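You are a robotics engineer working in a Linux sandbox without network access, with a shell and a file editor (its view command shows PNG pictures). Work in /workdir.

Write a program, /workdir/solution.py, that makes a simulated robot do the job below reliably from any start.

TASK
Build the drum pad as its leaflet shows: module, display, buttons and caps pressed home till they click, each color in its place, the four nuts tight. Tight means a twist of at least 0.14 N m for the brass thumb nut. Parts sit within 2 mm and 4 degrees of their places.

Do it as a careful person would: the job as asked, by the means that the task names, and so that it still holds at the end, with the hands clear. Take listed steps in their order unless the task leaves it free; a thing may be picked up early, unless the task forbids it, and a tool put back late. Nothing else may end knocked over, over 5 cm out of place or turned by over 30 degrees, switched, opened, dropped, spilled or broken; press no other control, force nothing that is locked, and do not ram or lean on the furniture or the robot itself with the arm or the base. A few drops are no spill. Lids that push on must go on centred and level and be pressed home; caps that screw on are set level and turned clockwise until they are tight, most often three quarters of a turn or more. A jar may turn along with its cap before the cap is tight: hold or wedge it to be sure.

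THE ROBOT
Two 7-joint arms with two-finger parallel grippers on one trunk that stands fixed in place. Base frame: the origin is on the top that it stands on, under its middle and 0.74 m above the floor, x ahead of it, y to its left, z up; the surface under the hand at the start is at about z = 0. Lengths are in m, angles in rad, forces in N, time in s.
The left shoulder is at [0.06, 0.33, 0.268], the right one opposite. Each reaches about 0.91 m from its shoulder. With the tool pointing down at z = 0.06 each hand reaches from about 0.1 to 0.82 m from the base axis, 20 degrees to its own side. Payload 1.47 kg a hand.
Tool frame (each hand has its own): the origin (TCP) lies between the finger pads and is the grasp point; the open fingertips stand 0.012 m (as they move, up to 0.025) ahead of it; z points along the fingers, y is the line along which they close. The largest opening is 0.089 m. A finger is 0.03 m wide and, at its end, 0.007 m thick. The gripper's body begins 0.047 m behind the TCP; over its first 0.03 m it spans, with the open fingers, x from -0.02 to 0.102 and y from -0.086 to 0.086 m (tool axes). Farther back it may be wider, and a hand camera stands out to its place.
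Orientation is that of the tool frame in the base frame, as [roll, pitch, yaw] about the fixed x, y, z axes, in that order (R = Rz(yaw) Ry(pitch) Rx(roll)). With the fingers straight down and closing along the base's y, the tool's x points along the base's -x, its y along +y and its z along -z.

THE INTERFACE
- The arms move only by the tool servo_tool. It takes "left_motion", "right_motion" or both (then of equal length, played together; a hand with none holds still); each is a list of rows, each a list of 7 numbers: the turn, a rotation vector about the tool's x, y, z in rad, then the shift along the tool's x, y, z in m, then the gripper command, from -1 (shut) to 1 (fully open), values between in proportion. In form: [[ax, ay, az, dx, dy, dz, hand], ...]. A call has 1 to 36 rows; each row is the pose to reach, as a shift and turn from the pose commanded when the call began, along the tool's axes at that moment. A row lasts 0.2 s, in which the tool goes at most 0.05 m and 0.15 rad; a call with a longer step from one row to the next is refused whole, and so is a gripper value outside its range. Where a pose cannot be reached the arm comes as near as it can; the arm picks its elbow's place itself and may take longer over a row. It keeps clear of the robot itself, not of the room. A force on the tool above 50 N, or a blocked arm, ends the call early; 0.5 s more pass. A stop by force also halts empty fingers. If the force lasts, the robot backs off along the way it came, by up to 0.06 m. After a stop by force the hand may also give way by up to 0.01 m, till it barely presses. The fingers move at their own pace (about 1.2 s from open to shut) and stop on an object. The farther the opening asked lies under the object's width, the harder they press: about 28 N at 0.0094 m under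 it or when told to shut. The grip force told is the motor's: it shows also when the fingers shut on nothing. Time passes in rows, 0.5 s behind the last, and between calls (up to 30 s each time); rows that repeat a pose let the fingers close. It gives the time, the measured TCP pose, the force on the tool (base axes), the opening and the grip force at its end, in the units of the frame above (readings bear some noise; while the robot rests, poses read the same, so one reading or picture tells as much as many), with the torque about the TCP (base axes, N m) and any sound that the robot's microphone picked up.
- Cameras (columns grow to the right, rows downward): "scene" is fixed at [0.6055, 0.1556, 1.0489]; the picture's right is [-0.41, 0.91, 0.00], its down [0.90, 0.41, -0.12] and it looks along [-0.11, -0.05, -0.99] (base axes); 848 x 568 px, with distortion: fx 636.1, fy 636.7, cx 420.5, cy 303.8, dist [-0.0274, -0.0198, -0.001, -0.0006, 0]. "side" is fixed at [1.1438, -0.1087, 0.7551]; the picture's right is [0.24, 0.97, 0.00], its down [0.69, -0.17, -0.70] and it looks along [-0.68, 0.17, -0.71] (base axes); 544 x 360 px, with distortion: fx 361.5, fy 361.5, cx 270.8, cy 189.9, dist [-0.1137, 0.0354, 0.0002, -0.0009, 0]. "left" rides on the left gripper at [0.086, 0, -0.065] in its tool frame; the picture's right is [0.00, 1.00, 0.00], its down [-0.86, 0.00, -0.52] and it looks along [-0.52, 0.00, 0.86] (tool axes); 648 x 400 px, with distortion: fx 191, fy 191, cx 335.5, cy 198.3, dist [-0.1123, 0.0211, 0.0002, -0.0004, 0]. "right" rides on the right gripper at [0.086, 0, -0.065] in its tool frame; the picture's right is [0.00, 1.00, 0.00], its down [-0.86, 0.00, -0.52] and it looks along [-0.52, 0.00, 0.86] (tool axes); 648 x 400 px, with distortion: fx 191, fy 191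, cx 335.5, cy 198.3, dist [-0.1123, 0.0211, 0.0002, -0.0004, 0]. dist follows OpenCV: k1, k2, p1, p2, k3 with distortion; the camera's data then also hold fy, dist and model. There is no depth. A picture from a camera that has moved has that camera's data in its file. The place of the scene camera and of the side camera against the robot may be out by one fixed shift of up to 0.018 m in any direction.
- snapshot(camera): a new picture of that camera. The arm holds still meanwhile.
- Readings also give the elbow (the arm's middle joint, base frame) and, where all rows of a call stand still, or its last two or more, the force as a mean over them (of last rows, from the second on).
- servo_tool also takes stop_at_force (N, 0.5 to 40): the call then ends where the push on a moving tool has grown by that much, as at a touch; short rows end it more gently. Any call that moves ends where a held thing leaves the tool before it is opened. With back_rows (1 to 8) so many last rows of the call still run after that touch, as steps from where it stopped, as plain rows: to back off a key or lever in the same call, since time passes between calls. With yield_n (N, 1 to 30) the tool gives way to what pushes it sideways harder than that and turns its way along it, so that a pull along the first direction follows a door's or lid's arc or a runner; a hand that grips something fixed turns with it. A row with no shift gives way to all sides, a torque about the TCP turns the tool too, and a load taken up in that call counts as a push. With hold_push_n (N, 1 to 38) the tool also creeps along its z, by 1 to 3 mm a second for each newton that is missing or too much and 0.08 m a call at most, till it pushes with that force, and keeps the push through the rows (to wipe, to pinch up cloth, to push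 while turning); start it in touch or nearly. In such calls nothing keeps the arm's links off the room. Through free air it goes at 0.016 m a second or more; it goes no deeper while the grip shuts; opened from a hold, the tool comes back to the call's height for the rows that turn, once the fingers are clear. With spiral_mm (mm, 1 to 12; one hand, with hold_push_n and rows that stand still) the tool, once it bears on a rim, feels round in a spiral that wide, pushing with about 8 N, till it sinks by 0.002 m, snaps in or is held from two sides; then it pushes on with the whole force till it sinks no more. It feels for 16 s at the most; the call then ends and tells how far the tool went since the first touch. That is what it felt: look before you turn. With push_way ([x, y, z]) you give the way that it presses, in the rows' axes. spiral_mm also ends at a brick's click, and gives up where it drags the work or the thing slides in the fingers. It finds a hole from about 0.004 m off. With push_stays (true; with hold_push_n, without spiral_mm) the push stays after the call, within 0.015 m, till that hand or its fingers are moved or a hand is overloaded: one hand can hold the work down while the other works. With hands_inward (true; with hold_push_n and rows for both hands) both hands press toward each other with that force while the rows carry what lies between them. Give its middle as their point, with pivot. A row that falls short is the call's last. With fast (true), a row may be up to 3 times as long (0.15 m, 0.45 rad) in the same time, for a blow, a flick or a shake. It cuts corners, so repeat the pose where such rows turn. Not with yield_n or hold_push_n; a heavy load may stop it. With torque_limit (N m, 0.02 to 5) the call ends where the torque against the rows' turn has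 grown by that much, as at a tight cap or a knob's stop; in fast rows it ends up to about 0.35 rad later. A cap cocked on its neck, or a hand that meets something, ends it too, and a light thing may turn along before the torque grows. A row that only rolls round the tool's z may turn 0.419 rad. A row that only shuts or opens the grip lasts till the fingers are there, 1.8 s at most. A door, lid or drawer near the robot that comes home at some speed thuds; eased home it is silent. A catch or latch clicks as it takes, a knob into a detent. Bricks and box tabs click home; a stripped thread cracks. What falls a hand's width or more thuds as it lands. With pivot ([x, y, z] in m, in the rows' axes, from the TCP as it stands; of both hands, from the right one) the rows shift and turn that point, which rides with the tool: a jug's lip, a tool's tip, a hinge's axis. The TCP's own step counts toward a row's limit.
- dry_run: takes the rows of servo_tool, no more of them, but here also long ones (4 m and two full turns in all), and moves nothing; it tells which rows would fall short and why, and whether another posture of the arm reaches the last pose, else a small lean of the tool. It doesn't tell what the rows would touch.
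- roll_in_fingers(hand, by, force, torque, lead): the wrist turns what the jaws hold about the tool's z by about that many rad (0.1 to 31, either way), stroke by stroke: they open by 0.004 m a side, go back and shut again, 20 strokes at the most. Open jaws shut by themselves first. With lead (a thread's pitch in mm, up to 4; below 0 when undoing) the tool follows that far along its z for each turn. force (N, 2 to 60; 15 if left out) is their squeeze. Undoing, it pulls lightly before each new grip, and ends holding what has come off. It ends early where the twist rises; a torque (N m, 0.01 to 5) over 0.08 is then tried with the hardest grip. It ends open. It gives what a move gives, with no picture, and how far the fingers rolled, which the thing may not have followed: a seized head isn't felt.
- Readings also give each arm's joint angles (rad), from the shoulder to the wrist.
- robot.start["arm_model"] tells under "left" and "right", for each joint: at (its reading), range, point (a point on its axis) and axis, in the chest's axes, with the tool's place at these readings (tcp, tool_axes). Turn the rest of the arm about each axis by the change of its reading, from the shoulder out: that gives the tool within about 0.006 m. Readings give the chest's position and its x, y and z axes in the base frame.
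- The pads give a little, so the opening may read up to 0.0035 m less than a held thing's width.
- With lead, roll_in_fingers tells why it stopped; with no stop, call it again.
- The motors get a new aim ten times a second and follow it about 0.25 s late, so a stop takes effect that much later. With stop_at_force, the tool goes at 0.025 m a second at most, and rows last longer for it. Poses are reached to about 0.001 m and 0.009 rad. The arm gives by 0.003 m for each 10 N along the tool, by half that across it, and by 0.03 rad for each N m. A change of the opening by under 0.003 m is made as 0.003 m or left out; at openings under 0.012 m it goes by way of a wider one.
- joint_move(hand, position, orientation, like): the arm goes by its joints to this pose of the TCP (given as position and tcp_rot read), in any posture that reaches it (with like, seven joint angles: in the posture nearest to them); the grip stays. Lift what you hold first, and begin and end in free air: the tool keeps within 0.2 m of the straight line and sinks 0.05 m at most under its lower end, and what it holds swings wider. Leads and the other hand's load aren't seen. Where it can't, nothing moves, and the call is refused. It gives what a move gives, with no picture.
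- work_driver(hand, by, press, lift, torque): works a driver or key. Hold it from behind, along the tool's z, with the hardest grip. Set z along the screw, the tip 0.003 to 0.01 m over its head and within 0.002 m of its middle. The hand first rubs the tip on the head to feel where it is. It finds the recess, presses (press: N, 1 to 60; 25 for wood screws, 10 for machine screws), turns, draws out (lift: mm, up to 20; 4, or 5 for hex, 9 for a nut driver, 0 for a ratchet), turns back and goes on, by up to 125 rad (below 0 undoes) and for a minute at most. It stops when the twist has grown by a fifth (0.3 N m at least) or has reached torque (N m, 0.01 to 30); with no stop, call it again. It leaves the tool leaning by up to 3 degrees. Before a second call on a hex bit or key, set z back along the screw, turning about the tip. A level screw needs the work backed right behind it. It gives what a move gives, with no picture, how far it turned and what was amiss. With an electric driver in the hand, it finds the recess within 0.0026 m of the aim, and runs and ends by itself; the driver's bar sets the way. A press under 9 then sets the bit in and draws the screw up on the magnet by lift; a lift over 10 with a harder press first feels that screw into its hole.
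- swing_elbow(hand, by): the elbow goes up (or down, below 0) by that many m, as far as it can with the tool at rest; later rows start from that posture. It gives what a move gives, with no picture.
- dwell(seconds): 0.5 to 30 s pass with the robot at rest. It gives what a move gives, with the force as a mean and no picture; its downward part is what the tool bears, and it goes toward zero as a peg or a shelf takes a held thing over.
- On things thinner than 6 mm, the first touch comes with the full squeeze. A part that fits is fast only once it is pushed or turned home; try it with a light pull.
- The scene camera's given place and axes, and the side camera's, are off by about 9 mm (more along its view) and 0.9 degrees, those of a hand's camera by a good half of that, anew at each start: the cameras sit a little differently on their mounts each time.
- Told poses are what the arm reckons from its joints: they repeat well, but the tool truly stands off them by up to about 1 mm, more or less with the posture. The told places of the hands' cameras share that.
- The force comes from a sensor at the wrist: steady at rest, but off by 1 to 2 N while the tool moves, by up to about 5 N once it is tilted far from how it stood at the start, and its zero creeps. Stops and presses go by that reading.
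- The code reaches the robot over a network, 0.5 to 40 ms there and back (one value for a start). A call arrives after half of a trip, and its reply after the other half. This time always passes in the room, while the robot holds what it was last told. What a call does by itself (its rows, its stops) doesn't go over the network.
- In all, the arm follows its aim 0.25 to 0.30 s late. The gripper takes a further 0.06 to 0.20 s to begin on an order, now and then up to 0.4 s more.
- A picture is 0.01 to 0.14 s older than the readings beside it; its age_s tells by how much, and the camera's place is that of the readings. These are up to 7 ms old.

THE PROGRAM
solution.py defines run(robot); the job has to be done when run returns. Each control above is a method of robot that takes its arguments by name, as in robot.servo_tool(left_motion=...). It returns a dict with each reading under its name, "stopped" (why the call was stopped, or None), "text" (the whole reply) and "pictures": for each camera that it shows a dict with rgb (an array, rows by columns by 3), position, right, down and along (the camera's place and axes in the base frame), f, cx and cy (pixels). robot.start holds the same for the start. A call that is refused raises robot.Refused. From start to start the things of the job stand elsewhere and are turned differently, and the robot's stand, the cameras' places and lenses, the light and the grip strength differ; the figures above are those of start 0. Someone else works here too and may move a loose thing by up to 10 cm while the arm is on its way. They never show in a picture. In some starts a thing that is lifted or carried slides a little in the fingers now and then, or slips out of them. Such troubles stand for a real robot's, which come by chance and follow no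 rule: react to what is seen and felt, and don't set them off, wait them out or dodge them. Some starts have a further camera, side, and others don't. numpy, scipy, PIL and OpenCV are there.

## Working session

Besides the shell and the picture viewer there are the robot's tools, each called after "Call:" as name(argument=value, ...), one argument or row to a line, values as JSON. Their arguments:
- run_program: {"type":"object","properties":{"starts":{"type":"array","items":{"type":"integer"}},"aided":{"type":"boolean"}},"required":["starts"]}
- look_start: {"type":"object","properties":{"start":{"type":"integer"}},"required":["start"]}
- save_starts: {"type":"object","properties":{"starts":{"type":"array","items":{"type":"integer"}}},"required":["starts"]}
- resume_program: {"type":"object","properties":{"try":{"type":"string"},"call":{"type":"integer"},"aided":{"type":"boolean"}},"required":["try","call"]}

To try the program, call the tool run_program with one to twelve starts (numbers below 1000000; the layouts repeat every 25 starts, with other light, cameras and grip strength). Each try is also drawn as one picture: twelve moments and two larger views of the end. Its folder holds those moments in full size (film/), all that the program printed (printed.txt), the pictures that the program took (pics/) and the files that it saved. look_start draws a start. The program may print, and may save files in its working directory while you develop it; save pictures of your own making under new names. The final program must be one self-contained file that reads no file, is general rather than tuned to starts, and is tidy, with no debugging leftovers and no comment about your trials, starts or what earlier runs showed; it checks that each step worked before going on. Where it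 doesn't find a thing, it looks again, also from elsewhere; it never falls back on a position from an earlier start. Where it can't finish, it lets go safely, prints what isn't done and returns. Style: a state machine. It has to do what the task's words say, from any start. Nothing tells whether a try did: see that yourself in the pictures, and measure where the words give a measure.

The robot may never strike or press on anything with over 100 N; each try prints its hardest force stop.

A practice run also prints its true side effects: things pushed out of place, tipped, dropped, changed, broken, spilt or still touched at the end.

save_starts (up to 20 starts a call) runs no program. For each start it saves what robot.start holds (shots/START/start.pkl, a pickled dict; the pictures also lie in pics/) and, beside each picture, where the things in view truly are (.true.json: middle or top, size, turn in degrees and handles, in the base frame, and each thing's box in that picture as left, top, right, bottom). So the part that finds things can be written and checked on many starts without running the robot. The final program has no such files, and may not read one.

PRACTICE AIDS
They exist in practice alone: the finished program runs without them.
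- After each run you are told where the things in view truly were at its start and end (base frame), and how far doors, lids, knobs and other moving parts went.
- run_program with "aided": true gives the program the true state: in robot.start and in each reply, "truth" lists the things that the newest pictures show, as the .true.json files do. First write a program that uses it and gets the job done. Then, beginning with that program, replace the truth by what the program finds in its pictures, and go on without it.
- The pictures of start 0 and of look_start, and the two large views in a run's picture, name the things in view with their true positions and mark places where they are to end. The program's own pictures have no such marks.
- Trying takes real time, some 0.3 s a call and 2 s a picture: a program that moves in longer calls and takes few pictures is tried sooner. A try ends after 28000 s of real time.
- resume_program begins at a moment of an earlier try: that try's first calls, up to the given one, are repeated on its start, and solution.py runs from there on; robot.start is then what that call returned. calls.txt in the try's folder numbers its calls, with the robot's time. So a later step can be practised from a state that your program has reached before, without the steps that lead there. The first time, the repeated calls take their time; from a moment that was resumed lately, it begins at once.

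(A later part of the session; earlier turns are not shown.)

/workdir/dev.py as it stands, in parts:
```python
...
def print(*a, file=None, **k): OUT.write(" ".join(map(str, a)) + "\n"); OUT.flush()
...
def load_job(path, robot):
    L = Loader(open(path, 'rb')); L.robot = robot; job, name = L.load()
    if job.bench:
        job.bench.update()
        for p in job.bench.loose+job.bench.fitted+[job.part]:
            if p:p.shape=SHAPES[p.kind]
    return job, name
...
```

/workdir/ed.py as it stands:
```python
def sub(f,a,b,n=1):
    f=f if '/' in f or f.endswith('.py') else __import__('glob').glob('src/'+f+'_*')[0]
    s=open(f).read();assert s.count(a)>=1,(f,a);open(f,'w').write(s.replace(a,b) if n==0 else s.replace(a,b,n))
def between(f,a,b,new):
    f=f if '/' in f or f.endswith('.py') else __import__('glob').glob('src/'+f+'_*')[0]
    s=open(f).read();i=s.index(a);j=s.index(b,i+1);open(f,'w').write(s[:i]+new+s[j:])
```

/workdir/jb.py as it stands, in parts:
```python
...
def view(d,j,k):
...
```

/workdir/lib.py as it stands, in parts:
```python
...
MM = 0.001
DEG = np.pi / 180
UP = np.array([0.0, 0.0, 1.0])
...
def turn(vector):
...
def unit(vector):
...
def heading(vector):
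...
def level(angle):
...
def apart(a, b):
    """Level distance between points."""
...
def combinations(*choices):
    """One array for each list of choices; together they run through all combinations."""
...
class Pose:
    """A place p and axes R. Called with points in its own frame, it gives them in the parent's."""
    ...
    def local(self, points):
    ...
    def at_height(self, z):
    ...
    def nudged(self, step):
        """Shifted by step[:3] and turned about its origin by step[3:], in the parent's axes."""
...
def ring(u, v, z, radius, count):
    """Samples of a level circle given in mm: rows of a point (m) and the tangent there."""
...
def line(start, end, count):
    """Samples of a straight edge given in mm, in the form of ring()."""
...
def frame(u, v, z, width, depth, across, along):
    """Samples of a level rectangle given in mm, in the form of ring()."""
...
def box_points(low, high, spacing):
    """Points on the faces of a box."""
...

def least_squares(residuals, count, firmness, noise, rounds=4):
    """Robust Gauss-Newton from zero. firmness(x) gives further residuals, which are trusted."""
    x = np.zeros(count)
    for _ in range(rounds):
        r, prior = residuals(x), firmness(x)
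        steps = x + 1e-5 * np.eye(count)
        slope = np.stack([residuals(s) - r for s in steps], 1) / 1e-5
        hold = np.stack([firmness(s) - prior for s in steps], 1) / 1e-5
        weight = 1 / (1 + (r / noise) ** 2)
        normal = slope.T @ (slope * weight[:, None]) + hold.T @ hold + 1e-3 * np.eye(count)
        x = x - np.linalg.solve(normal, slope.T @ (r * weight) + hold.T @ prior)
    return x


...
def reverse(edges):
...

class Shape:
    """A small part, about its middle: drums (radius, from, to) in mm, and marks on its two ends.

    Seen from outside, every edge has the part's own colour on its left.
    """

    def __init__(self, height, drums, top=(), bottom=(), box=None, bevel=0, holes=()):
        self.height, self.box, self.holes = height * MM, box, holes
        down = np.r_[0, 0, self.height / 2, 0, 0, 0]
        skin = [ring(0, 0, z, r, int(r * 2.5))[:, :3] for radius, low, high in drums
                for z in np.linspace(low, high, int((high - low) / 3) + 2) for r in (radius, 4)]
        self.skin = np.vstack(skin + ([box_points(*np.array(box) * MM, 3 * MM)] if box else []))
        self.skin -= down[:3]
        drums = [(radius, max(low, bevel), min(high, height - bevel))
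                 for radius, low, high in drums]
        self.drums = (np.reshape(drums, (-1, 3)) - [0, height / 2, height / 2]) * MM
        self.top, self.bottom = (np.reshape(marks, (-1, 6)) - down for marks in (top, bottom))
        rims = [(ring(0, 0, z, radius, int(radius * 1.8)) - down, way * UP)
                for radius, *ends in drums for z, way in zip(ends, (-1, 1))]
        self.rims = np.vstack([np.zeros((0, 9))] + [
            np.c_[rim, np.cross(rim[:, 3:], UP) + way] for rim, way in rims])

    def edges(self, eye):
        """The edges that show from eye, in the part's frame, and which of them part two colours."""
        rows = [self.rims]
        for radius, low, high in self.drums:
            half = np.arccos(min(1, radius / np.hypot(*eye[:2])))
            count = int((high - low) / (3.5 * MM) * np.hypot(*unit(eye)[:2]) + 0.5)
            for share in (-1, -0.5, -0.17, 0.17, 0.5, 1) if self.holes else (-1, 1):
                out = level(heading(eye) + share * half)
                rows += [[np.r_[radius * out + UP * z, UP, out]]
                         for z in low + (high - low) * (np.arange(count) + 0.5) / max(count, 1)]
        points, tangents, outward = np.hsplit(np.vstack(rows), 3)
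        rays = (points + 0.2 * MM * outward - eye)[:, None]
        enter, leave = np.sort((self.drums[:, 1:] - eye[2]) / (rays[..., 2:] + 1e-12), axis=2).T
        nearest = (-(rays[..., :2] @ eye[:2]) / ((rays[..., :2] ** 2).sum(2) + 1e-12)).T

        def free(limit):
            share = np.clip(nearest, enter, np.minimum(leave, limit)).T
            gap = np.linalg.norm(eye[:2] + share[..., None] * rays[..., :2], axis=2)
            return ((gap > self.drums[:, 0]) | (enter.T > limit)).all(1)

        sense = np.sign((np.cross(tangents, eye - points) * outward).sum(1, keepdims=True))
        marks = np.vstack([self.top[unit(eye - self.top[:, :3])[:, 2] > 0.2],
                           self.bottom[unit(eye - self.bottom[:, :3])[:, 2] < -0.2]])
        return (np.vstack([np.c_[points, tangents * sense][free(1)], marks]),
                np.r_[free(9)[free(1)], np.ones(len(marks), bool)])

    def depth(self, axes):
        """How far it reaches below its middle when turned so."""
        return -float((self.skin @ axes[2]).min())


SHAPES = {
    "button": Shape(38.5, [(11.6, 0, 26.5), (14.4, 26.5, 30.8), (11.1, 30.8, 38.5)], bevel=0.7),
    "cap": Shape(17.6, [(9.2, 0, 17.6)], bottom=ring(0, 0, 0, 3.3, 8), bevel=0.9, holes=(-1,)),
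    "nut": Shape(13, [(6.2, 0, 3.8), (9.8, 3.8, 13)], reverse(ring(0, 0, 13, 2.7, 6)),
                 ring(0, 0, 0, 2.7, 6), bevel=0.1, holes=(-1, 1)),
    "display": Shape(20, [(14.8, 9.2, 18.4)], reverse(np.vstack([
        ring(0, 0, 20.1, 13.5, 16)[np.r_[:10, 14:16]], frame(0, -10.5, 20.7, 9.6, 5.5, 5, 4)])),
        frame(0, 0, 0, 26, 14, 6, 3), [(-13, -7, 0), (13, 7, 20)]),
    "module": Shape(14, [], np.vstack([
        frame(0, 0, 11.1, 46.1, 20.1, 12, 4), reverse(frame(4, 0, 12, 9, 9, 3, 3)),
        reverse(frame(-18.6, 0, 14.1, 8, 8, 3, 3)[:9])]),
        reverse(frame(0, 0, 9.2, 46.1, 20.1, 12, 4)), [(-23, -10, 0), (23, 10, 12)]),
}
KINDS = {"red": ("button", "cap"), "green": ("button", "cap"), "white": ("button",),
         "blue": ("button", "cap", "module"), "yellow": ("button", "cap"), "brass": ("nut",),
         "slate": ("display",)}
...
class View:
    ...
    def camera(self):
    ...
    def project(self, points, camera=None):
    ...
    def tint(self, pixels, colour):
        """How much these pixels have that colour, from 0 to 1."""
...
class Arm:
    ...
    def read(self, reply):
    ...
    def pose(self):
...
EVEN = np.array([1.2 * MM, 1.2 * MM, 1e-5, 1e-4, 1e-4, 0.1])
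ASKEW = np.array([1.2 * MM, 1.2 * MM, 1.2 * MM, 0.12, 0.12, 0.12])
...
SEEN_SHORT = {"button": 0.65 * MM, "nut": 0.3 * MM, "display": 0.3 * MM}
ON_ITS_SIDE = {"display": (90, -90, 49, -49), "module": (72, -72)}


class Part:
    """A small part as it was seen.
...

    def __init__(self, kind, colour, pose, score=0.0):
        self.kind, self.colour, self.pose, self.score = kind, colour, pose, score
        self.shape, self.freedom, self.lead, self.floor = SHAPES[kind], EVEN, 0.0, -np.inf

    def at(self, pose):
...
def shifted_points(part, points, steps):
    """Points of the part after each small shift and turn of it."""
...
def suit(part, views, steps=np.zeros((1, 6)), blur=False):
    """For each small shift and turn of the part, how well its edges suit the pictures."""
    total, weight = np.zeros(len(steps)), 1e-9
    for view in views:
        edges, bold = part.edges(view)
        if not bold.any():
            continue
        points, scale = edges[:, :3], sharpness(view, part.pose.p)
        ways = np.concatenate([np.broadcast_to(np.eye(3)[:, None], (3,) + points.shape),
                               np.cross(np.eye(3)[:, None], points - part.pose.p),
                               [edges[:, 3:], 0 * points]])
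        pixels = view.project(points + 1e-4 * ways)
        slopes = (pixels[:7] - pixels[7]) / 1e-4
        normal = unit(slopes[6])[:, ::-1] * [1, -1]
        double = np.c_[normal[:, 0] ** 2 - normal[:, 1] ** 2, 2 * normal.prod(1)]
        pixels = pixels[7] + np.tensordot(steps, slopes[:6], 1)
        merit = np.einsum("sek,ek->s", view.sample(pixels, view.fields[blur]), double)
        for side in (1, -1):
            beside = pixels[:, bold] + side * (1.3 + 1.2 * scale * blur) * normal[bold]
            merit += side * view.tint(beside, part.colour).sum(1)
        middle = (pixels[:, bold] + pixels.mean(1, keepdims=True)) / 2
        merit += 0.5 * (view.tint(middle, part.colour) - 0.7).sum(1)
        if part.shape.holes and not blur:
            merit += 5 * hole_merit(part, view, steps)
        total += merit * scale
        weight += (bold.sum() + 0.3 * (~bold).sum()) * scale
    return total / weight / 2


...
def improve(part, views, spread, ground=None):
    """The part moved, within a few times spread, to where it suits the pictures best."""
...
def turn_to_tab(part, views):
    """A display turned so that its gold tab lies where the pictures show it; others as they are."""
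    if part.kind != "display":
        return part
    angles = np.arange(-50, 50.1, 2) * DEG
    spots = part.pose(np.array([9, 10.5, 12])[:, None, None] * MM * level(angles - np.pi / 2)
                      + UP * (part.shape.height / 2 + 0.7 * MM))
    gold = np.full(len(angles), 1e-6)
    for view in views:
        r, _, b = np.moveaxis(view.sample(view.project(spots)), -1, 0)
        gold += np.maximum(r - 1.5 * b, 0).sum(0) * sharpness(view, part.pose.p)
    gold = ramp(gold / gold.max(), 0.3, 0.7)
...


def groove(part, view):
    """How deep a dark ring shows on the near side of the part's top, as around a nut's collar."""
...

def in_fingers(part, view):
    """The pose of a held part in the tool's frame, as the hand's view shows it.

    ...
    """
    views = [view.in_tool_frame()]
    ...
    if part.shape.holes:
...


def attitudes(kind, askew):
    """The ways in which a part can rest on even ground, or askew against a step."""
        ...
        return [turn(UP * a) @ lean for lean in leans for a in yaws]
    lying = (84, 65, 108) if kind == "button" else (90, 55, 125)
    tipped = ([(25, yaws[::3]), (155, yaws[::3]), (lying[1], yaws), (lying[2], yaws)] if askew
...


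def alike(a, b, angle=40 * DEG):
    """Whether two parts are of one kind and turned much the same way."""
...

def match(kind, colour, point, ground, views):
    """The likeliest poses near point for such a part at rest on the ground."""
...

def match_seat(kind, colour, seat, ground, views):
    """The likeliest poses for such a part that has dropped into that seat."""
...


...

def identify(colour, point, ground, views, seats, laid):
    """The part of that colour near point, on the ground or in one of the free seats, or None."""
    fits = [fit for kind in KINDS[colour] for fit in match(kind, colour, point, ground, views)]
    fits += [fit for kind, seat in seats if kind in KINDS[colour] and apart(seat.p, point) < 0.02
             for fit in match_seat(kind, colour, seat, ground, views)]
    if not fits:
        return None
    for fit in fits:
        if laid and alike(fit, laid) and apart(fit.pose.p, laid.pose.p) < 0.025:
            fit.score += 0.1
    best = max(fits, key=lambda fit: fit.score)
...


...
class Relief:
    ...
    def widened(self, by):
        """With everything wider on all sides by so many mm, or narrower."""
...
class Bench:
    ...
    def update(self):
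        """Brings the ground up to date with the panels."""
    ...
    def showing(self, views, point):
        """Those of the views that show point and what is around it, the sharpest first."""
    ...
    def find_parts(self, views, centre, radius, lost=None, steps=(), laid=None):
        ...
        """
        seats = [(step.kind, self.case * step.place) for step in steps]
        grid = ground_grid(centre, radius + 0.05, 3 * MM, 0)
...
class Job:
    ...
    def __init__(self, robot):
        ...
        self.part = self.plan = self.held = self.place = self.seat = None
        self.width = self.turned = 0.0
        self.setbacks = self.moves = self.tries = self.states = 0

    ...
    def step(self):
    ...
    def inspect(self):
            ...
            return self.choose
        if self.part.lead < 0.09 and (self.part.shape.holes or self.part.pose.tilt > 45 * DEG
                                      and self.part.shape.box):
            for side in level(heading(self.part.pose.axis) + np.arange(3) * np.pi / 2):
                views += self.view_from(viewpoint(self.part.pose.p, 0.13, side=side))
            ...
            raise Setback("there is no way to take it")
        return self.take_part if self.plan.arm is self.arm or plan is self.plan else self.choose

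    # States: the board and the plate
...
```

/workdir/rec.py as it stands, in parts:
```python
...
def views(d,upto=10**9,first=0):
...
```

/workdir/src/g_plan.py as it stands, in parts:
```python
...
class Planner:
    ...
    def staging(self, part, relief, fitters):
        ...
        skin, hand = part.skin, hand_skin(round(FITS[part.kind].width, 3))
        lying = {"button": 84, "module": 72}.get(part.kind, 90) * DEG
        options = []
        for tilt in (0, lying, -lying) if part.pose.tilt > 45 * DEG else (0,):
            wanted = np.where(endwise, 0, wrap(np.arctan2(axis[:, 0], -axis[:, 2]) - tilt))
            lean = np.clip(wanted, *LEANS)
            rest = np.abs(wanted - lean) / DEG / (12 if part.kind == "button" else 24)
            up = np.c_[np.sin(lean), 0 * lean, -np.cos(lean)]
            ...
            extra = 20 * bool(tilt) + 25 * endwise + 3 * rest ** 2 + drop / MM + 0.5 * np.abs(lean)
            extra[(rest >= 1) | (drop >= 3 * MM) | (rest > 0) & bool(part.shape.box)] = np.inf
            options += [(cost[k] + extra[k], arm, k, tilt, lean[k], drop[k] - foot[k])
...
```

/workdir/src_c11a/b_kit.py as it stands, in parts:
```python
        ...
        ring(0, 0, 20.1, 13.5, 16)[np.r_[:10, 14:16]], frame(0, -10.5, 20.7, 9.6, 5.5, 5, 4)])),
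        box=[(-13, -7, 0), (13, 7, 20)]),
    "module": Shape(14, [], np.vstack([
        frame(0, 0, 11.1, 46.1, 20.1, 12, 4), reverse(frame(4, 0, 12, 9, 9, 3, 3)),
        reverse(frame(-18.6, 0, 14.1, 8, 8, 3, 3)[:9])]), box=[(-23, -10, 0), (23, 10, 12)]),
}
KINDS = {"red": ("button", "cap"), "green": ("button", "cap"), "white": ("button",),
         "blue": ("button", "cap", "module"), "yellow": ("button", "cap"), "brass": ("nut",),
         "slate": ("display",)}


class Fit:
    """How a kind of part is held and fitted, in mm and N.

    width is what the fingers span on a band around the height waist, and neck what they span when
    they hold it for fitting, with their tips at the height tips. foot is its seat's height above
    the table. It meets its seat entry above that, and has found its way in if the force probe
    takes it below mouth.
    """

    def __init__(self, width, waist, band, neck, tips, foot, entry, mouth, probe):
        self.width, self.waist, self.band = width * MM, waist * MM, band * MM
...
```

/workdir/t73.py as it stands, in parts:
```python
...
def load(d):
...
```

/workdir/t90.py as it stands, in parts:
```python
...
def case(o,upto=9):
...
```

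```bash
cd /workdir && cp -r src src_c12a && cat > p1.py <<'E'
from ed import *
# --- geometry
sub('a','''def least_squares(''','''def box_rims(low, high):
    """Samples of a box's edges given in mm: rows like ring()'s, each with the way outward."""
    corners = np.array(list(itertools.product(*zip(low, high))), float)
    rims = np.vstack([line(a, b, int(np.abs(a - b).sum() / 4))
                      for a, b in itertools.combinations(corners, 2) if (a != b).sum() == 1])
    return np.c_[rims, np.sign(rims[:, :3] - corners.mean(0) * MM) * (1 - rims[:, 3:].round())]


def least_squares(''')
# --- kit
between('b','class Shape:','    def depth(','''class Shape:
    """A small part, about its middle: drums (radius, from, to) and a box in mm, and marks on its
    two ends. Seen from outside, every edge has the part's own colour on its left.

    The box shows edges of its own only if the shape is boxy.
    """

    def __init__(self, height, drums, top=(), bottom=(), box=None, bevel=0, holes=(), boxy=False):
        self.height, self.box, self.holes, self.boxy = height * MM, box, holes, boxy
        down = np.r_[0, 0, self.height / 2, np.zeros(6)]
        skin = [ring(0, 0, z, r, int(r * 2.5))[:, :3] for radius, low, high in drums
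                for z in np.linspace(low, high, int((high - low) / 3) + 2) for r in (radius, 4)]
        self.skin = np.vstack(skin + ([box_points(*np.array(box) * MM, 3 * MM)] if box else []))
        self.skin -= down[:3]
        drums = [(radius, max(low, bevel), min(high, height - bevel))
                 for radius, low, high in drums]
        self.drums = (np.reshape(drums, (-1, 3)) - [0, height / 2, height / 2]) * MM
        self.top, self.bottom = (np.reshape(marks, (-1, 6)) - down[:6] for marks in (top, bottom))
        rims = [(ring(0, 0, z, radius, int(radius * 1.8)), way * UP)
                for radius, *ends in drums for z, way in zip(ends, (-1, 1))]
        self.rims = np.vstack([box_rims(*box) if boxy else np.zeros((0, 9))] + [
            np.c_[rim, np.cross(rim[:, 3:], UP) + way] for rim, way in rims]) - down

    def edges(self, eye):
        """The edges that show from eye, in the part's frame, and which of them part two colours."""
        rows = [self.rims]
        for radius, low, high in self.drums:
            half = np.arccos(min(1, radius / np.hypot(*eye[:2])))
            count = int((high - low) / (3.5 * MM) * np.hypot(*unit(eye)[:2]) + 0.5)
            for share in (-1, -0.5, -0.17, 0.17, 0.5, 1) if self.holes else (-1, 1):
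                out = level(heading(eye) + share * half)
                rows += [[np.r_[radius * out + UP * z, UP, out]]
                         for z in low + (high - low) * (np.arange(count) + 0.5) / max(count, 1)]
        points, tangents, outward = np.hsplit(np.vstack(rows), 3)
        rays = (points + 0.2 * MM * outward - eye)[:, None]
        shown, bold = self.free(eye, rays, 1), self.free(eye, rays, 9)
        sense = np.sign((np.cross(tangents, eye - points) * outward).sum(1, keepdims=True))
        marks = np.vstack([self.top[unit(eye - self.top[:, :3])[:, 2] > 0.2],
                           self.bottom[unit(eye - self.bottom[:, :3])[:, 2] < -0.2]])
        return (np.vstack([np.c_[points, tangents * sense][shown], marks]),
                np.r_[bold[shown], np.ones(len(marks), bool)])

    def free(self, eye, rays, limit):
        """Which rays from eye miss the part, up to limit times their length."""
        enter, leave = np.sort((self.drums[:, 1:] - eye[2]) / (rays[..., 2:] + 1e-12), axis=2).T
        nearest = (-(rays[..., :2] @ eye[:2]) / ((rays[..., :2] ** 2).sum(2) + 1e-12)).T
        share = np.clip(nearest, enter, np.minimum(leave, limit)).T
        gap = np.linalg.norm(eye[:2] + share[..., None] * rays[..., :2], axis=2)
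        missed = ((gap > self.drums[:, 0]) | (enter.T > limit)).all(1)
        if self.boxy:
            faces = (np.array(self.box) * MM - UP * self.height / 2 - eye) / (rays + 1e-12)
            missed &= faces.min(1).max(1) > faces.max(1).min(1, initial=limit)
        return missed

''')
sub('b','''        frame(0, 0, 0, 26, 14, 6, 3), [(-13, -7, 0), (13, 7, 20)]),''','''        box=[(-13, -7, 0), (13, 7, 20)]),''')
sub('b','''[:9])]),
        reverse(frame(0, 0, 9.2, 46.1, 20.1, 12, 4)), [(-23, -10, 0), (23, 10, 12)]),
}
''','''[:9])]), box=[(-23, -10, 0), (23, 10, 12)]),
}
# How these two show when overturned, in blue and black, and the tilts and rolls they then rest at.
OVERTURNED = {
    "display": (Shape(20, [(14.8, 8, 19.5)], box=[(-13, -7, 0), (13, 7, 8)], boxy=True),
                [(46, 0), (180, 0), (90, 0), (90, 45), (90, 90), (90, 135)]),
    "module": (Shape(14, [], box=[(-23, -10, 0), (23, 10, 12)], boxy=True), [(90, 0), (180, 0)]),
}
# Their solid pieces, by their corners in mm, and whether each is blue.
PIECES = {
    "display": [(box_points((-13, -7, 0), (13, 7, 8), 99), 0),
                (np.vstack([ring(0, 0, z, 14.8, 16)[:, :3] / MM for z in (8, 19.5)]), 1),
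                (ring(0, 0, 20, 13.5, 16)[:, :3] / MM, 0)],
    "module": [(box_points((-23, -10, 0), (23, 10, 9.5), 99), 0),
               (box_points((-23, -10, 9.5), (23, 10, 11), 99), 1)],
}
''')
# --- parts
sub('e','''ON_ITS_SIDE = {"display": (90, -90, 49, -49), "module": (72, -72)}
''','')
between('e','    def __init__(self, kind, colour, pose, score=0.0):','    def at(','''    def __init__(self, kind, colour, pose, overturned=False):
        self.kind, self.colour, self.pose, self.overturned = kind, colour, pose, overturned
        self.shape = OVERTURNED[kind][0] if overturned else SHAPES[kind]
        self.tint = "slate" if overturned else colour
        self.score, self.lead, self.freedom, self.floor = 0.0, 0.0, EVEN, -np.inf

''')
sub('e','view.tint(beside, part.colour)','view.tint(beside, part.tint)')
sub('e','view.tint(middle, part.colour)','view.tint(middle, part.tint)')
sub('e','''    if part.kind != "display":''','''    if part.kind != "display" or part.overturned:''')
sub('e','''def in_fingers(''','''def discoloured(part, view):
    """The share of the display or the module that the view shows in another colour than its own."""
    middle = UP * part.shape.height / 2
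    pieces = [(corners * MM - middle, blue) for corners, blue in PIECES[part.kind]]
    eye, sketch = part.pose.local(view.camera.p), np.zeros_like(view.clear)
    for corners, blue in sorted(pieces, key=lambda piece: -abs(piece[0][:, 2].mean() - eye[2])):
        pixels = view.project(part.pose(corners)).round().astype(np.int32)
        cv2.fillConvexPoly(sketch, cv2.convexHull(pixels), 1 + blue)
    inside = sketch * view.clear > 0
    return np.abs(view.tints["blue"][inside] / 255 + 1 - sketch[inside]).sum() / (inside.sum() + 1)


def in_fingers(''')
between('e','def attitudes(','    lying = (84','''def attitudes(part, askew):
    """The ways in which such a part can rest on even ground, or askew against a step."""
    kind, yaws = part.kind, np.arange(0, 360, 15) * DEG
    if part.overturned:
        return [Rotation.from_euler("ZXZ", [a, tilt * DEG, roll * DEG]).as_matrix()
                for tilt, roll in OVERTURNED[kind][1] for a in yaws]
    if part.shape.box:
        leans = [turn(level(a) * 25 * DEG) for a in yaws[::4]] if askew else [np.eye(3)]
        return [lean @ turn(UP * a) for lean in leans for a in yaws]
''')
between('e','def match(','def match_seat(','''def match(guess, ground, views):
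    """The likeliest poses near a guess for such a part at rest on the ground."""
    shape, point = guess.shape, guess.pose.p
    size = np.abs(shape.skin).max()
    ticks = np.arange(-8, 9) * 2 * MM
    shifts = np.array([(x, y, 0, 0, 0, 0) for x in ticks for y in ticks
                       if np.hypot(x, y) < 0.6 * size + 2 * MM])
    levels = np.unique(ground(point + ring(0, 0, 0, size / MM + 6, 16)[:, :3]))
    fits = []
    for askew in (False, True)[:len(levels)]:
        rough = []
        for axes in attitudes(guess, askew):
            part = guess.at(Pose(point, axes).at_height(shape.depth(axes)))
            points = shifted_points(part, shape.skin[::3], shifts)
            rises = np.maximum((ground.widened(-3)(points) - points[..., 2]).max(1), levels[0])
            if not askew:
                rises = levels[np.abs(rises[:, None] - levels).argmin(1)]
            steps = shifts + np.outer(rises, [0, 0, 1, 0, 0, 0])
            scores = suit(part, views[:3], steps, True)
            part.pose, part.score = part.pose.nudged(steps[scores.argmax()]), scores.max()
            rough.append(part)
        starts, most = [], 8 if guess.overturned else 4
        for part in sorted(rough, key=lambda part: -part.score):
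            if len(starts) < most and part.score > 0.2 and not any(alike(part, s) for s in starts):
                starts.append(part)
        for part in starts:
            part.freedom = ASKEW if askew else EVEN
            fit = improve(part, views, part.freedom, ground)
            fit.score -= 0.025 * askew
            if fit.kind == "nut":
                fit.score -= np.mean([groove(fit, view) for view in views])
                fit.score -= 0.05 * (fit.pose.tilt < 35 * DEG)
            if shape.box:
                fit.score -= np.mean([discoloured(fit, view) for view in views]) - 0.2
            fits.append(fit)
    return fits


''')
E
python3 p1.py && grep -n "Part(" src/*.py
```

```text
src/e_parts.py:292:    part = Part(kind, colour, seat)
```

```bash
cd /workdir && cat > p1.py <<'E'
from ed import *
between('e','def identify(','    if not fits:','''def identify(colour, point, ground, views, seats, laid):
    """The part of that colour near point, on the ground or in one of the free seats, or None."""
    guesses = [Part(kind, colour, Pose(point)) for kind in KINDS[colour]]
    guesses += [Part(step.kind, step.colour, Pose(point), overturned=True)
                for step in seats if colour == "slate" and step.kind in OVERTURNED]
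    fits = [fit for guess in guesses for fit in match(guess, ground, views)]
    fits += [fit for step, seat in seats.items()
             if step.kind in KINDS[colour] and apart(seat.p, point) < 0.02
             for fit in match_seat(step.kind, colour, seat, ground, views)]
''')
sub('f','seats = [(step.kind, self.case * step.place) for step in steps]','seats = {step: self.case * step.place for step in steps}')
sub('g','''        lying = {"button": 84, "module": 72}.get(part.kind, 90) * DEG
''','''        lying = (84 if part.kind == "button" else 90) * DEG
''')
sub('g','''        for tilt in (0, lying, -lying) if part.pose.tilt > 45 * DEG else (0,):''','''        for tilt in (0, lying, -lying) if part.pose.tilt > 50 * DEG else (0,):''')
sub('g','''(12 if part.kind == "button" else 24)''','''(24 if part.shape.holes else 12)''')
sub('g','''(drop >= 3 * MM) | (rest > 0) & bool(part.shape.box)] = np.inf''','''(drop >= 3 * MM)] = np.inf''')
sub('h','''        if self.part.lead < 0.09 and (self.part.shape.holes or self.part.pose.tilt > 45 * DEG
                                      and self.part.shape.box):
''','''        if self.part.overturned or self.part.shape.holes and self.part.lead < 0.09:
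''')
sub('h','''        return self.take_part if self.plan.arm is self.arm or plan is self.plan else self.choose
''','''        self.handed_over = not (self.handed_over or self.plan.arm is self.arm or plan is self.plan)
        return self.choose if self.handed_over else self.take_part
''')
sub('h','''        self.width = self.turned = 0.0
''','''        self.width, self.turned, self.handed_over = 0.0, 0.0, False
''')
E
python3 p1.py && sed -i 's/part.pose.tilt > 50 \* DEG else (0,)/part.pose.tilt > 45 * DEG else (0,)/' src/g_plan.py && ./build.sh dev.py e4.py && cat > t91.py <<'E'
exec(open('t90.py').read().split("\nif __name__")[0])
D=pickle.load(open(sys.argv[1],'rb'));bad=0;M={'display':[],'module':[]};S={}
for o in D[int(sys.argv[2])::2]:
    job,V,t=case(o,int(sys.argv[3]) if len(sys.argv)>3 else 2)
    if not t:continue
    p=np.array(t['centre']);k=o['kind'];c='slate' if k=='display' else 'blue';vs=job.bench.showing(V,p)
    if len(vs)<2:continue
    fits=[f for ov in (False,True) for f in match(Part(k,c,Pose(p+[.002,-.001,0]),ov),job.bench.ground,vs)]
    fits.sort(key=lambda f:-f.score)
    if not fits:print('none',o['d'],o['n'],k,t['tilt']);continue
    good=[f for f in fits if abs(f.pose.tilt/DEG-t['tilt'])<30];wrong=[f.score for f in fits if abs(f.pose.tilt/DEG-t['tilt'])>=30]
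    m=max([g.score for g in good],default=0)-max(wrong,default=0);M[k].append(round(m,2))
    if good:S.setdefault((k,t['tilt']>40),[]).append((good[0].score,np.mean([discoloured(good[0],v) for v in vs])))
    if m<0.1 or t['tilt']>40:print(o['d'][5:],o['n'],k,'true',t['tilt'],t['yaw'],[(round(f.score,2),int(f.pose.tilt/DEG),int(f.pose.yaw/DEG),round(np.mean([discoloured(f,v) for v in vs]),2)) for f in fits[:3]],'off %.1f'%(np.linalg.norm(fits[0].pose.p-p)/MM))
for k in M:print(k,np.percentile(M[k],[0,5,25,50]).round(2))
for k in S:print(k,len(S[k]),np.percentile(S[k],[0,25,50,100],axis=0).T.round(2).tolist())
E
cat >> dev.py <<'E'
E
python3 - <<'E'
import re
s=open('/workdir/dev.py').read()
s=s.replace("if p:p.shape=SHAPES[p.kind]","if p:p.overturned=getattr(p,'overturned',False);p.tint=getattr(p,'tint',p.colour);p.shape=OVERTURNED[p.kind][0] if p.overturned else SHAPES[p.kind]")
s=s.replace("    if job.bench:\n        job.bench.update()","    job.handed_over=getattr(job,'handed_over',False)\n    if job.bench:\n        job.bench.update()")
open('/workdir/dev.py','w').write(s)
E
export OMP_NUM_THREADS=1; (python3 t91.py box2.pkl 0 > o1.txt 2>&1 & python3 t91.py box2.pkl 1 > o2.txt 2>&1; wait); sed 's/np.float64//g' o1.txt o2.txt
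```

```text
031_start50 102 display true 90 180.0 [((0.74), 89, 0, (0.15)), ((0.65), 89, 179, (0.13)), ((0.61), 90, 173, (0.15))] off 1.1
031_start50 132 display true 90 180.0 [((0.77), 90, 1, (0.17)), ((0.71), 90, 174, (0.14)), ((0.68), 89, -4, (0.14))] off 1.1
031_start50 173 display true 90 -179.0 [((0.76), 89, 4, (0.15)), ((0.72), 89, 3, (0.15)), ((0.7), 89, -175, (0.14))] off 0.5
031_start50 210 display true 90 -179.0 [((0.73), 89, 0, (0.17)), ((0.71), 90, 3, (0.13)), ((0.68), 89, -178, (0.15))] off 0.6
031_start50 251 display true 90 -179.0 [((0.72), 89, 1, (0.16)), ((0.71), 89, 4, (0.14)), ((0.7), 89, -177, (0.13))] off 0.7
031_start51 74 display true 46 153.0 [((0.76), 45, -26, (0.16)), ((0.45), 45, 11, (0.24)), ((0.38), 45, 54, (0.39))] off 1.4
031_start51 105 display true 0 17.0 [((0.57), 0, 14, (0.19)), ((0.51), 0, -155, (0.17)), ((0.49), 0, 149, (0.17))] off 0.4
031_start51 128 display true 90 7.0 [((0.81), 89, 7, (0.08)), ((0.76), 89, -170, (0.09)), ((0.74), 90, -173, (0.09))] off 1.3
031_start51 153 display true 90 11.0 [((0.64), 90, 9, (0.18)), ((0.55), 90, -168, (0.16)), ((0.55), 90, -167, (0.17))] off 1.8
031_start51 208 display true 90 11.0 [((0.64), 89, 6, (0.16)), ((0.58), 89, -168, (0.15)), ((0.58), 89, -166, (0.16))] off 1.3
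031_start51 236 display true 90 11.0 [((0.61), 89, 8, (0.15)), ((0.57), 89, -167, (0.15)), ((0.56), 89, -165, (0.15))] off 1.4
031_start51 259 display true 90 11.0 [((0.65), 90, 8, (0.14)), ((0.6), 90, -168, (0.14)), ((0.59), 89, -166, (0.15))] off 1.9
031_start51 284 display true 90 11.0 [((0.65), 89, 8, (0.14)), ((0.61), 89, -167, (0.13)), ((0.6), 90, -166, (0.14))] off 1.4
031_start54 74 display true 46 -161.0 [((0.67), 45, 19, (0.19)), ((0.41), 45, -26, (0.28)), ((0.36), 45, 82, (0.41))] off 1.3
031_start54 99 display true 46 -161.0 [((0.56), 45, 14, (0.22)), ((0.32), 45, 77, (0.4)), ((0.22), 0, -165, (0.34))] off 2.5
031_start54 125 display true 47 -162.0 [((0.46), 45, 21, (0.21)), ((0.34), 46, 60, (0.28)), ((0.22), 46, 103, (0.44))] off 1.4
031_start54 148 display true 47 -162.0 [((0.55), 45, 9, (0.2)), ((0.41), 45, 54, (0.29)), ((0.25), 46, 95, (0.46))] off 2.3
031_start54 177 display true 47 -164.0 [((0.62), 45, 20, (0.2)), ((0.42), 46, 48, (0.28)), ((0.2), 46, 94, (0.47))] off 0.8
031_start54 206 display true 180 -26.0 [((0.66), 179, 156, (0.29)), ((0.66), 179, -23, (0.29)), ((0.46), 179, -67, (0.38))] off 0.9
031_start54 239 display true 180 -26.0 [((0.51), 179, -27, (0.35)), ((0.51), 179, 152, (0.35)), ((0.3), 179, -170, (0.4))] off 1.8
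031_start54 270 display true 180 -26.0 [((0.47), 179, 156, (0.36)), ((0.47), 179, -23, (0.36)), ((0.3), 179, 5, (0.39))] off 1.1
031_start54 301 display true 180 -26.0 [((0.47), 179, 153, (0.33)), ((0.47), 179, -26, (0.33)), ((0.35), 179, -172, (0.36))] off 1.7
031_start54 329 display true 180 -26.0 [((0.49), 179, -27, (0.32)), ((0.49), 179, 152, (0.32)), ((0.27), 179, 119, (0.4))] off 0.8
031_start56 121 display true 180 -165.0 [((0.66), 179, 11, (0.31)), ((0.66), 179, -168, (0.31)), ((0.64), 178, 11, (0.32))] off 0.5
031_start56 162 display true 180 -165.0 [((0.66), 179, -167, (0.32)), ((0.66), 179, 12, (0.32)), ((0.64), 178, -167, (0.31))] off 0.5
031_start56 188 display true 180 -165.0 [((0.65), 179, -166, (0.31)), ((0.65), 179, 13, (0.31)), ((0.65), 177, -165, (0.3))] off 0.6
031_start56 216 display true 180 -165.0 [((0.65), 179, 9, (0.31)), ((0.65), 179, -170, (0.31)), ((0.62), 177, 10, (0.3))] off 0.5
031_start56 250 display true 180 -165.0 [((0.66), 179, -168, (0.32)), ((0.66), 179, 11, (0.32)), ((0.64), 178, -167, (0.32))] off 0.5
031_start59 78 display true 90 -116.0 [((0.68), 90, 66, (0.1)), ((0.67), 89, -113, (0.14)), ((0.63), 90, 66, (0.13))] off 0.6
031_start63 61 display true 0 -43.0 [((0.52), 0, -46, (0.25)), ((0.49), 0, 176, (0.22)), ((0.48), 0, 75, (0.23))] off 2.5
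031_start63 119 display true 180 -150.0 [((0.8), 179, 29, (0.25)), ((0.8), 179, -150, (0.25)), ((0.54), 179, 171, (0.31))] off 1.1
031_start63 157 display true 180 -150.0 [((0.83), 179, 26, (0.24)), ((0.83), 179, -153, (0.24)), ((0.51), 179, -104, (0.36))] off 1.1
031_start63 183 display true 180 -150.0 [((0.85), 179, 27, (0.2)), ((0.85), 179, -152, (0.2)), ((0.5), 179, 152, (0.34))] off 1.5
031_start63 212 display true 180 -150.0 [((0.85), 179, -153, (0.22)), ((0.85), 179, 26, (0.22)), ((0.55), 179, -20, (0.31))] off 1.6
031_start67 59 display true 0 -145.0 [((0.54), 0, -138, (0.23)), ((0.52), 0, 47, (0.18)), ((0.52), 0, -5, (0.18))] off 1.5
031_start67 89 display true 0 -137.0 [((0.5), 0, 172, (0.18)), ((0.5), 0, -63, (0.16)), ((0.5), 46, -136, (0.32))] off 3.0
031_start67 114 display true 0 -137.0 [((0.58), 0, -135, (0.17)), ((0.52), 0, -44, (0.16)), ((0.51), 0, 137, (0.17))] off 2.4
031_start67 169 display true 0 127.0 [((0.57), 0, 134, (0.17)), ((0.51), 0, -15, (0.18)), ((0.5), 0, -91, (0.17))] off 1.7
031_start67 188 display true 180 -93.0 [((0.81), 179, 82, (0.25)), ((0.81), 179, -97, (0.25)), ((0.51), 179, -44, (0.36))] off 0.7
031_start67 226 display true 180 -93.0 [((0.77), 179, -94, (0.24)), ((0.77), 179, 85, (0.24)), ((0.54), 179, -46, (0.31))] off 0.5
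031_start67 258 display true 180 -93.0 [((0.81), 179, 82, (0.23)), ((0.81), 179, -97, (0.23)), ((0.66), 179, 62, (0.24))] off 0.6
031_start67 286 display true 180 -93.0 [((0.82), 179, 85, (0.23)), ((0.82), 179, -94, (0.23)), ((0.57), 179, -50, (0.28))] off 0.9
031_start67 315 display true 180 -93.0 [((0.83), 179, 89, (0.27)), ((0.83), 179, -90, (0.27)), ((0.6), 179, 41, (0.33))] off 0.7
031_start67 375 module true 42 67.0 [((0.5), 0, 70, (0.21)), ((0.25), 0, -115, (0.3)), ((0.12), 89, 65, (0.6))] off 5.3
display [0.   0.07 0.27 0.37]
module [-0.5   0.18  0.52  0.55]
('display', False) 11 [[0.45, 0.53, 0.57, 0.62], [0.16, 0.17, 0.18, 0.25]]
('display', True) 37 [[0.46, 0.64, 0.66, 0.85], [0.08, 0.16, 0.22, 0.36]]
('module', False) 14 [[0.83, 0.87, 0.88, 0.93], [0.13, 0.15, 0.16, 0.21]]
031_start50 122 display true 90 180.0 [((0.78), 89, -1, (0.16)), ((0.74), 89, 174, (0.13)), ((0.69), 89, -3, (0.14))] off 1.0
031_start50 153 display true 90 180.0 [((0.76), 89, 0, (0.17)), ((0.7), 89, 2, (0.13)), ((0.7), 89, 178, (0.15))] off 0.7
031_start50 191 display true 90 -179.0 [((0.73), 89, 1, (0.17)), ((0.7), 89, 5, (0.14)), ((0.7), 89, -177, (0.13))] off 0.5
031_start50 231 display true 90 -179.0 [((0.75), 89, 1, (0.15)), ((0.73), 89, 4, (0.14)), ((0.66), 89, -178, (0.15))] off 0.7
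031_start51 56 display true 0 85.0 [((0.52), 37, 89, (0.34)), ((0.51), 0, 84, (0.18)), ((0.49), 40, 3, (0.35))] off 4.0
031_start51 83 display true 46 153.0 [((0.59), 45, -31, (0.16)), ((0.42), 45, -57, (0.21)), ((0.24), 45, 28, (0.38))] off 2.7
031_start51 115 display true 0 17.0 [((0.51), 45, 22, (0.34)), ((0.49), 0, 117, (0.16)), ((0.47), 45, 64, (0.37))] off 3.9
031_start51 149 display true 90 11.0 [((0.74), 89, 9, (0.14)), ((0.64), 89, -164, (0.17)), ((0.62), 89, -169, (0.16))] off 2.7
031_start51 197 display true 90 11.0 [((0.63), 90, 9, (0.14)), ((0.57), 90, -166, (0.15)), ((0.56), 90, -167, (0.14))] off 1.8
031_start51 223 display true 90 11.0 [((0.57), 89, 10, (0.19)), ((0.56), 89, -168, (0.16)), ((0.55), 89, -167, (0.16))] off 1.7
031_start51 247 display true 90 11.0 [((0.72), 90, 9, (0.13)), ((0.64), 89, -168, (0.15)), ((0.56), 89, -170, (0.16))] off 1.6
031_start51 271 display true 90 11.0 [((0.6), 90, -166, (0.14)), ((0.6), 89, 10, (0.16)), ((0.58), 89, -165, (0.16))] off 1.4
031_start54 85 display true 46 -161.0 [((0.57), 45, 25, (0.21)), ((0.54), 45, 6, (0.19)), ((0.26), 45, 82, (0.39))] off 0.7
031_start54 110 display true 46 -161.0 [((0.63), 46, 21, (0.18)), ((0.59), 45, 6, (0.17)), ((0.25), 45, 92, (0.43))] off 0.6
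031_start54 135 display true 47 -162.0 [((0.53), 45, 17, (0.21)), ((0.26), 45, 92, (0.39)), ((0.17), 179, -10, (0.41))] off 0.8
031_start54 165 display true 47 -164.0 [((0.63), 45, 5, (0.18)), ((0.3), 45, 77, (0.42)), ((0.19), 45, 109, (0.48))] off 1.6
031_start54 192 display true 47 -164.0 [((0.53), 45, 21, (0.23)), ((0.27), 45, 85, (0.45)), ((0.26), 0, -170, (0.33))] off 1.6
031_start54 222 display true 180 -26.0 [((0.48), 179, 153, (0.36)), ((0.48), 179, -26, (0.36)), ((0.3), 179, 12, (0.39))] off 1.9
031_start54 257 display true 180 -26.0 [((0.5), 179, -26, (0.34)), ((0.5), 179, 153, (0.34)), ((0.26), 179, -164, (0.41))] off 1.1
031_start54 285 display true 180 -26.0 [((0.54), 179, 157, (0.29)), ((0.54), 179, -22, (0.29)), ((0.34), 179, 6, (0.35))] off 0.8
031_start54 314 display true 180 -26.0 [((0.56), 179, -23, (0.3)), ((0.56), 179, 156, (0.3)), ((0.36), 179, -178, (0.34))] off 0.9
031_start56 142 display true 180 -165.0 [((0.69), 179, 12, (0.3)), ((0.69), 179, -167, (0.3)), ((0.67), 177, 13, (0.3))] off 0.6
031_start56 175 display true 180 -165.0 [((0.63), 179, -167, (0.33)), ((0.63), 179, 12, (0.33)), ((0.62), 178, 12, (0.32))] off 0.5
031_start56 201 display true 180 -165.0 [((0.65), 179, 9, (0.31)), ((0.65), 179, -170, (0.31)), ((0.65), 178, 11, (0.3))] off 0.5
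031_start56 235 display true 180 -165.0 [((0.67), 179, 11, (0.31)), ((0.67), 179, -168, (0.31)), ((0.65), 178, 12, (0.3))] off 0.5
031_start59 64 display true 0 -59.0 [((0.62), 0, -60, (0.18)), ((0.54), 0, 141, (0.16)), ((0.53), 179, 120, (0.36))] off 0.6
031_start59 96 display true 90 -116.0 [((0.64), 89, 65, (0.12)), ((0.64), 89, -114, (0.13)), ((0.64), 90, 66, (0.15))] off 1.0
031_start59 386 module true 175 -115.0 [((0.89), 179, 65, (0.06)), ((0.89), 179, -114, (0.06)), ((0.54), 90, -114, (0.2))] off 1.2
031_start63 73 display true 180 -160.0 [((0.77), 179, -158, (0.27)), ((0.77), 179, 21, (0.27)), ((0.57), 179, -7, (0.29))] off 2.3
031_start63 139 display true 180 -150.0 [((0.81), 179, 27, (0.27)), ((0.81), 179, -152, (0.27)), ((0.51), 179, -18, (0.34))] off 1.0
031_start63 170 display true 180 -150.0 [((0.86), 179, 28, (0.21)), ((0.86), 179, -151, (0.21)), ((0.55), 179, -105, (0.32))] off 1.4
031_start63 199 display true 180 -150.0 [((0.86), 179, 27, (0.22)), ((0.86), 179, -152, (0.22)), ((0.55), 179, 166, (0.29))] off 1.5
031_start63 226 display true 180 -150.0 [((0.79), 179, 27, (0.26)), ((0.79), 179, -152, (0.26)), ((0.49), 179, -12, (0.34))] off 1.3
031_start67 71 display true 0 -137.0 [((0.52), 0, -135, (0.21)), ((0.51), 0, 49, (0.16)), ((0.51), 0, 90, (0.17))] off 1.5
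031_start67 100 display true 0 -137.0 [((0.57), 0, -129, (0.19)), ((0.54), 0, 170, (0.16)), ((0.52), 0, 44, (0.17))] off 2.7
031_start67 156 display true 0 147.0 [((0.57), 0, 148, (0.14)), ((0.53), 0, -130, (0.14)), ((0.53), 0, -86, (0.14))] off 0.7
031_start67 210 display true 180 -93.0 [((0.84), 179, 85, (0.22)), ((0.84), 179, -94, (0.22)), ((0.56), 179, 134, (0.3))] off 0.7
031_start67 241 display true 180 -93.0 [((0.8), 179, -98, (0.25)), ((0.8), 179, 81, (0.25)), ((0.62), 179, -123, (0.28))] off 0.6
031_start67 271 display true 180 -93.0 [((0.83), 179, 84, (0.24)), ((0.83), 179, -95, (0.24)), ((0.63), 179, 59, (0.29))] off 0.5
031_start67 302 display true 180 -93.0 [((0.79), 179, -96, (0.21)), ((0.79), 179, 83, (0.21)), ((0.65), 179, -115, (0.23))] off 0.6
031_start67 358 module true 90 112.0 [((0.82), 89, 113, (0.1)), ((0.4), 89, -66, (0.52)), ((0.29), 179, -70, (0.25))] off 1.5
display [-0.01  0.04  0.26  0.38]
module [0.35 0.48 0.54 0.56]
('display', False) 10 [[0.49, 0.51, 0.53, 0.63], [0.14, 0.16, 0.18, 0.21]]
('display', True) 33 [[0.48, 0.59, 0.67, 0.86], [0.12, 0.17, 0.21, 0.36]]
('module', False) 14 [[0.82, 0.87, 0.88, 0.91], [0.12, 0.15, 0.16, 0.21]]
('module', True) 2 [[0.82, 0.84, 0.85, 0.89], [0.06, 0.07, 0.08, 0.1]]
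```

```bash
cd /workdir && cat > t94.py <<'E'
exec(open('t90.py').read().split("\nif __name__")[0])
D=pickle.load(open('box2.pkl','rb'));T=[]
for o in D:
    if (o['d'][-2:],o['n']) not in (('54',239),('56',121),('63',119),('54',125),('51',115),('51',56),('67',89),('50',173)):continue
    job,V,t=case(o,2);p=np.array(t['centre']);vs=job.bench.showing(V,p)
    fits=[f for ov in (False,True) for f in match(Part('display','slate',Pose(p+[.002,-.001,0]),ov),job.bench.ground,vs)]
    f=max((f for f in fits if abs(f.pose.tilt/DEG-t['tilt'])<20),key=lambda f:f.score);row=[]
    for v in vs:
        middle = UP * f.shape.height / 2
        pieces = [(c * MM - middle, b) for c, b in PIECES[f.kind]]
        eye, sk = f.pose.local(v.camera.p), np.zeros_like(v.clear)
        for c, b in sorted(pieces, key=lambda piece: -abs(piece[0][:, 2].mean() - eye[2])):
            cv2.fillConvexPoly(sk, cv2.convexHull(v.project(f.pose(c)).round().astype(np.int32)), 1 + b)
        x,y=v.project(p).astype(int);s=np.s_[max(y-26,0):y+26,x-26:x+26]
        R=lambda a:cv2.resize(a,(182,182),interpolation=cv2.INTER_NEAREST)
        row+=[R(v.rgb[s][...,::-1].astype(np.uint8)),R(np.dstack([v.tints['blue'][s],0*sk[s],sk[s]*100]))]
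    T.append(np.hstack(row))
cv2.imwrite('v/a.png',np.vstack([np.hstack(T[i:i+2]) for i in range(0,len(T),2)]))
E
OMP_NUM_THREADS=1 python3 t94.py
```

```text
(no output)
```

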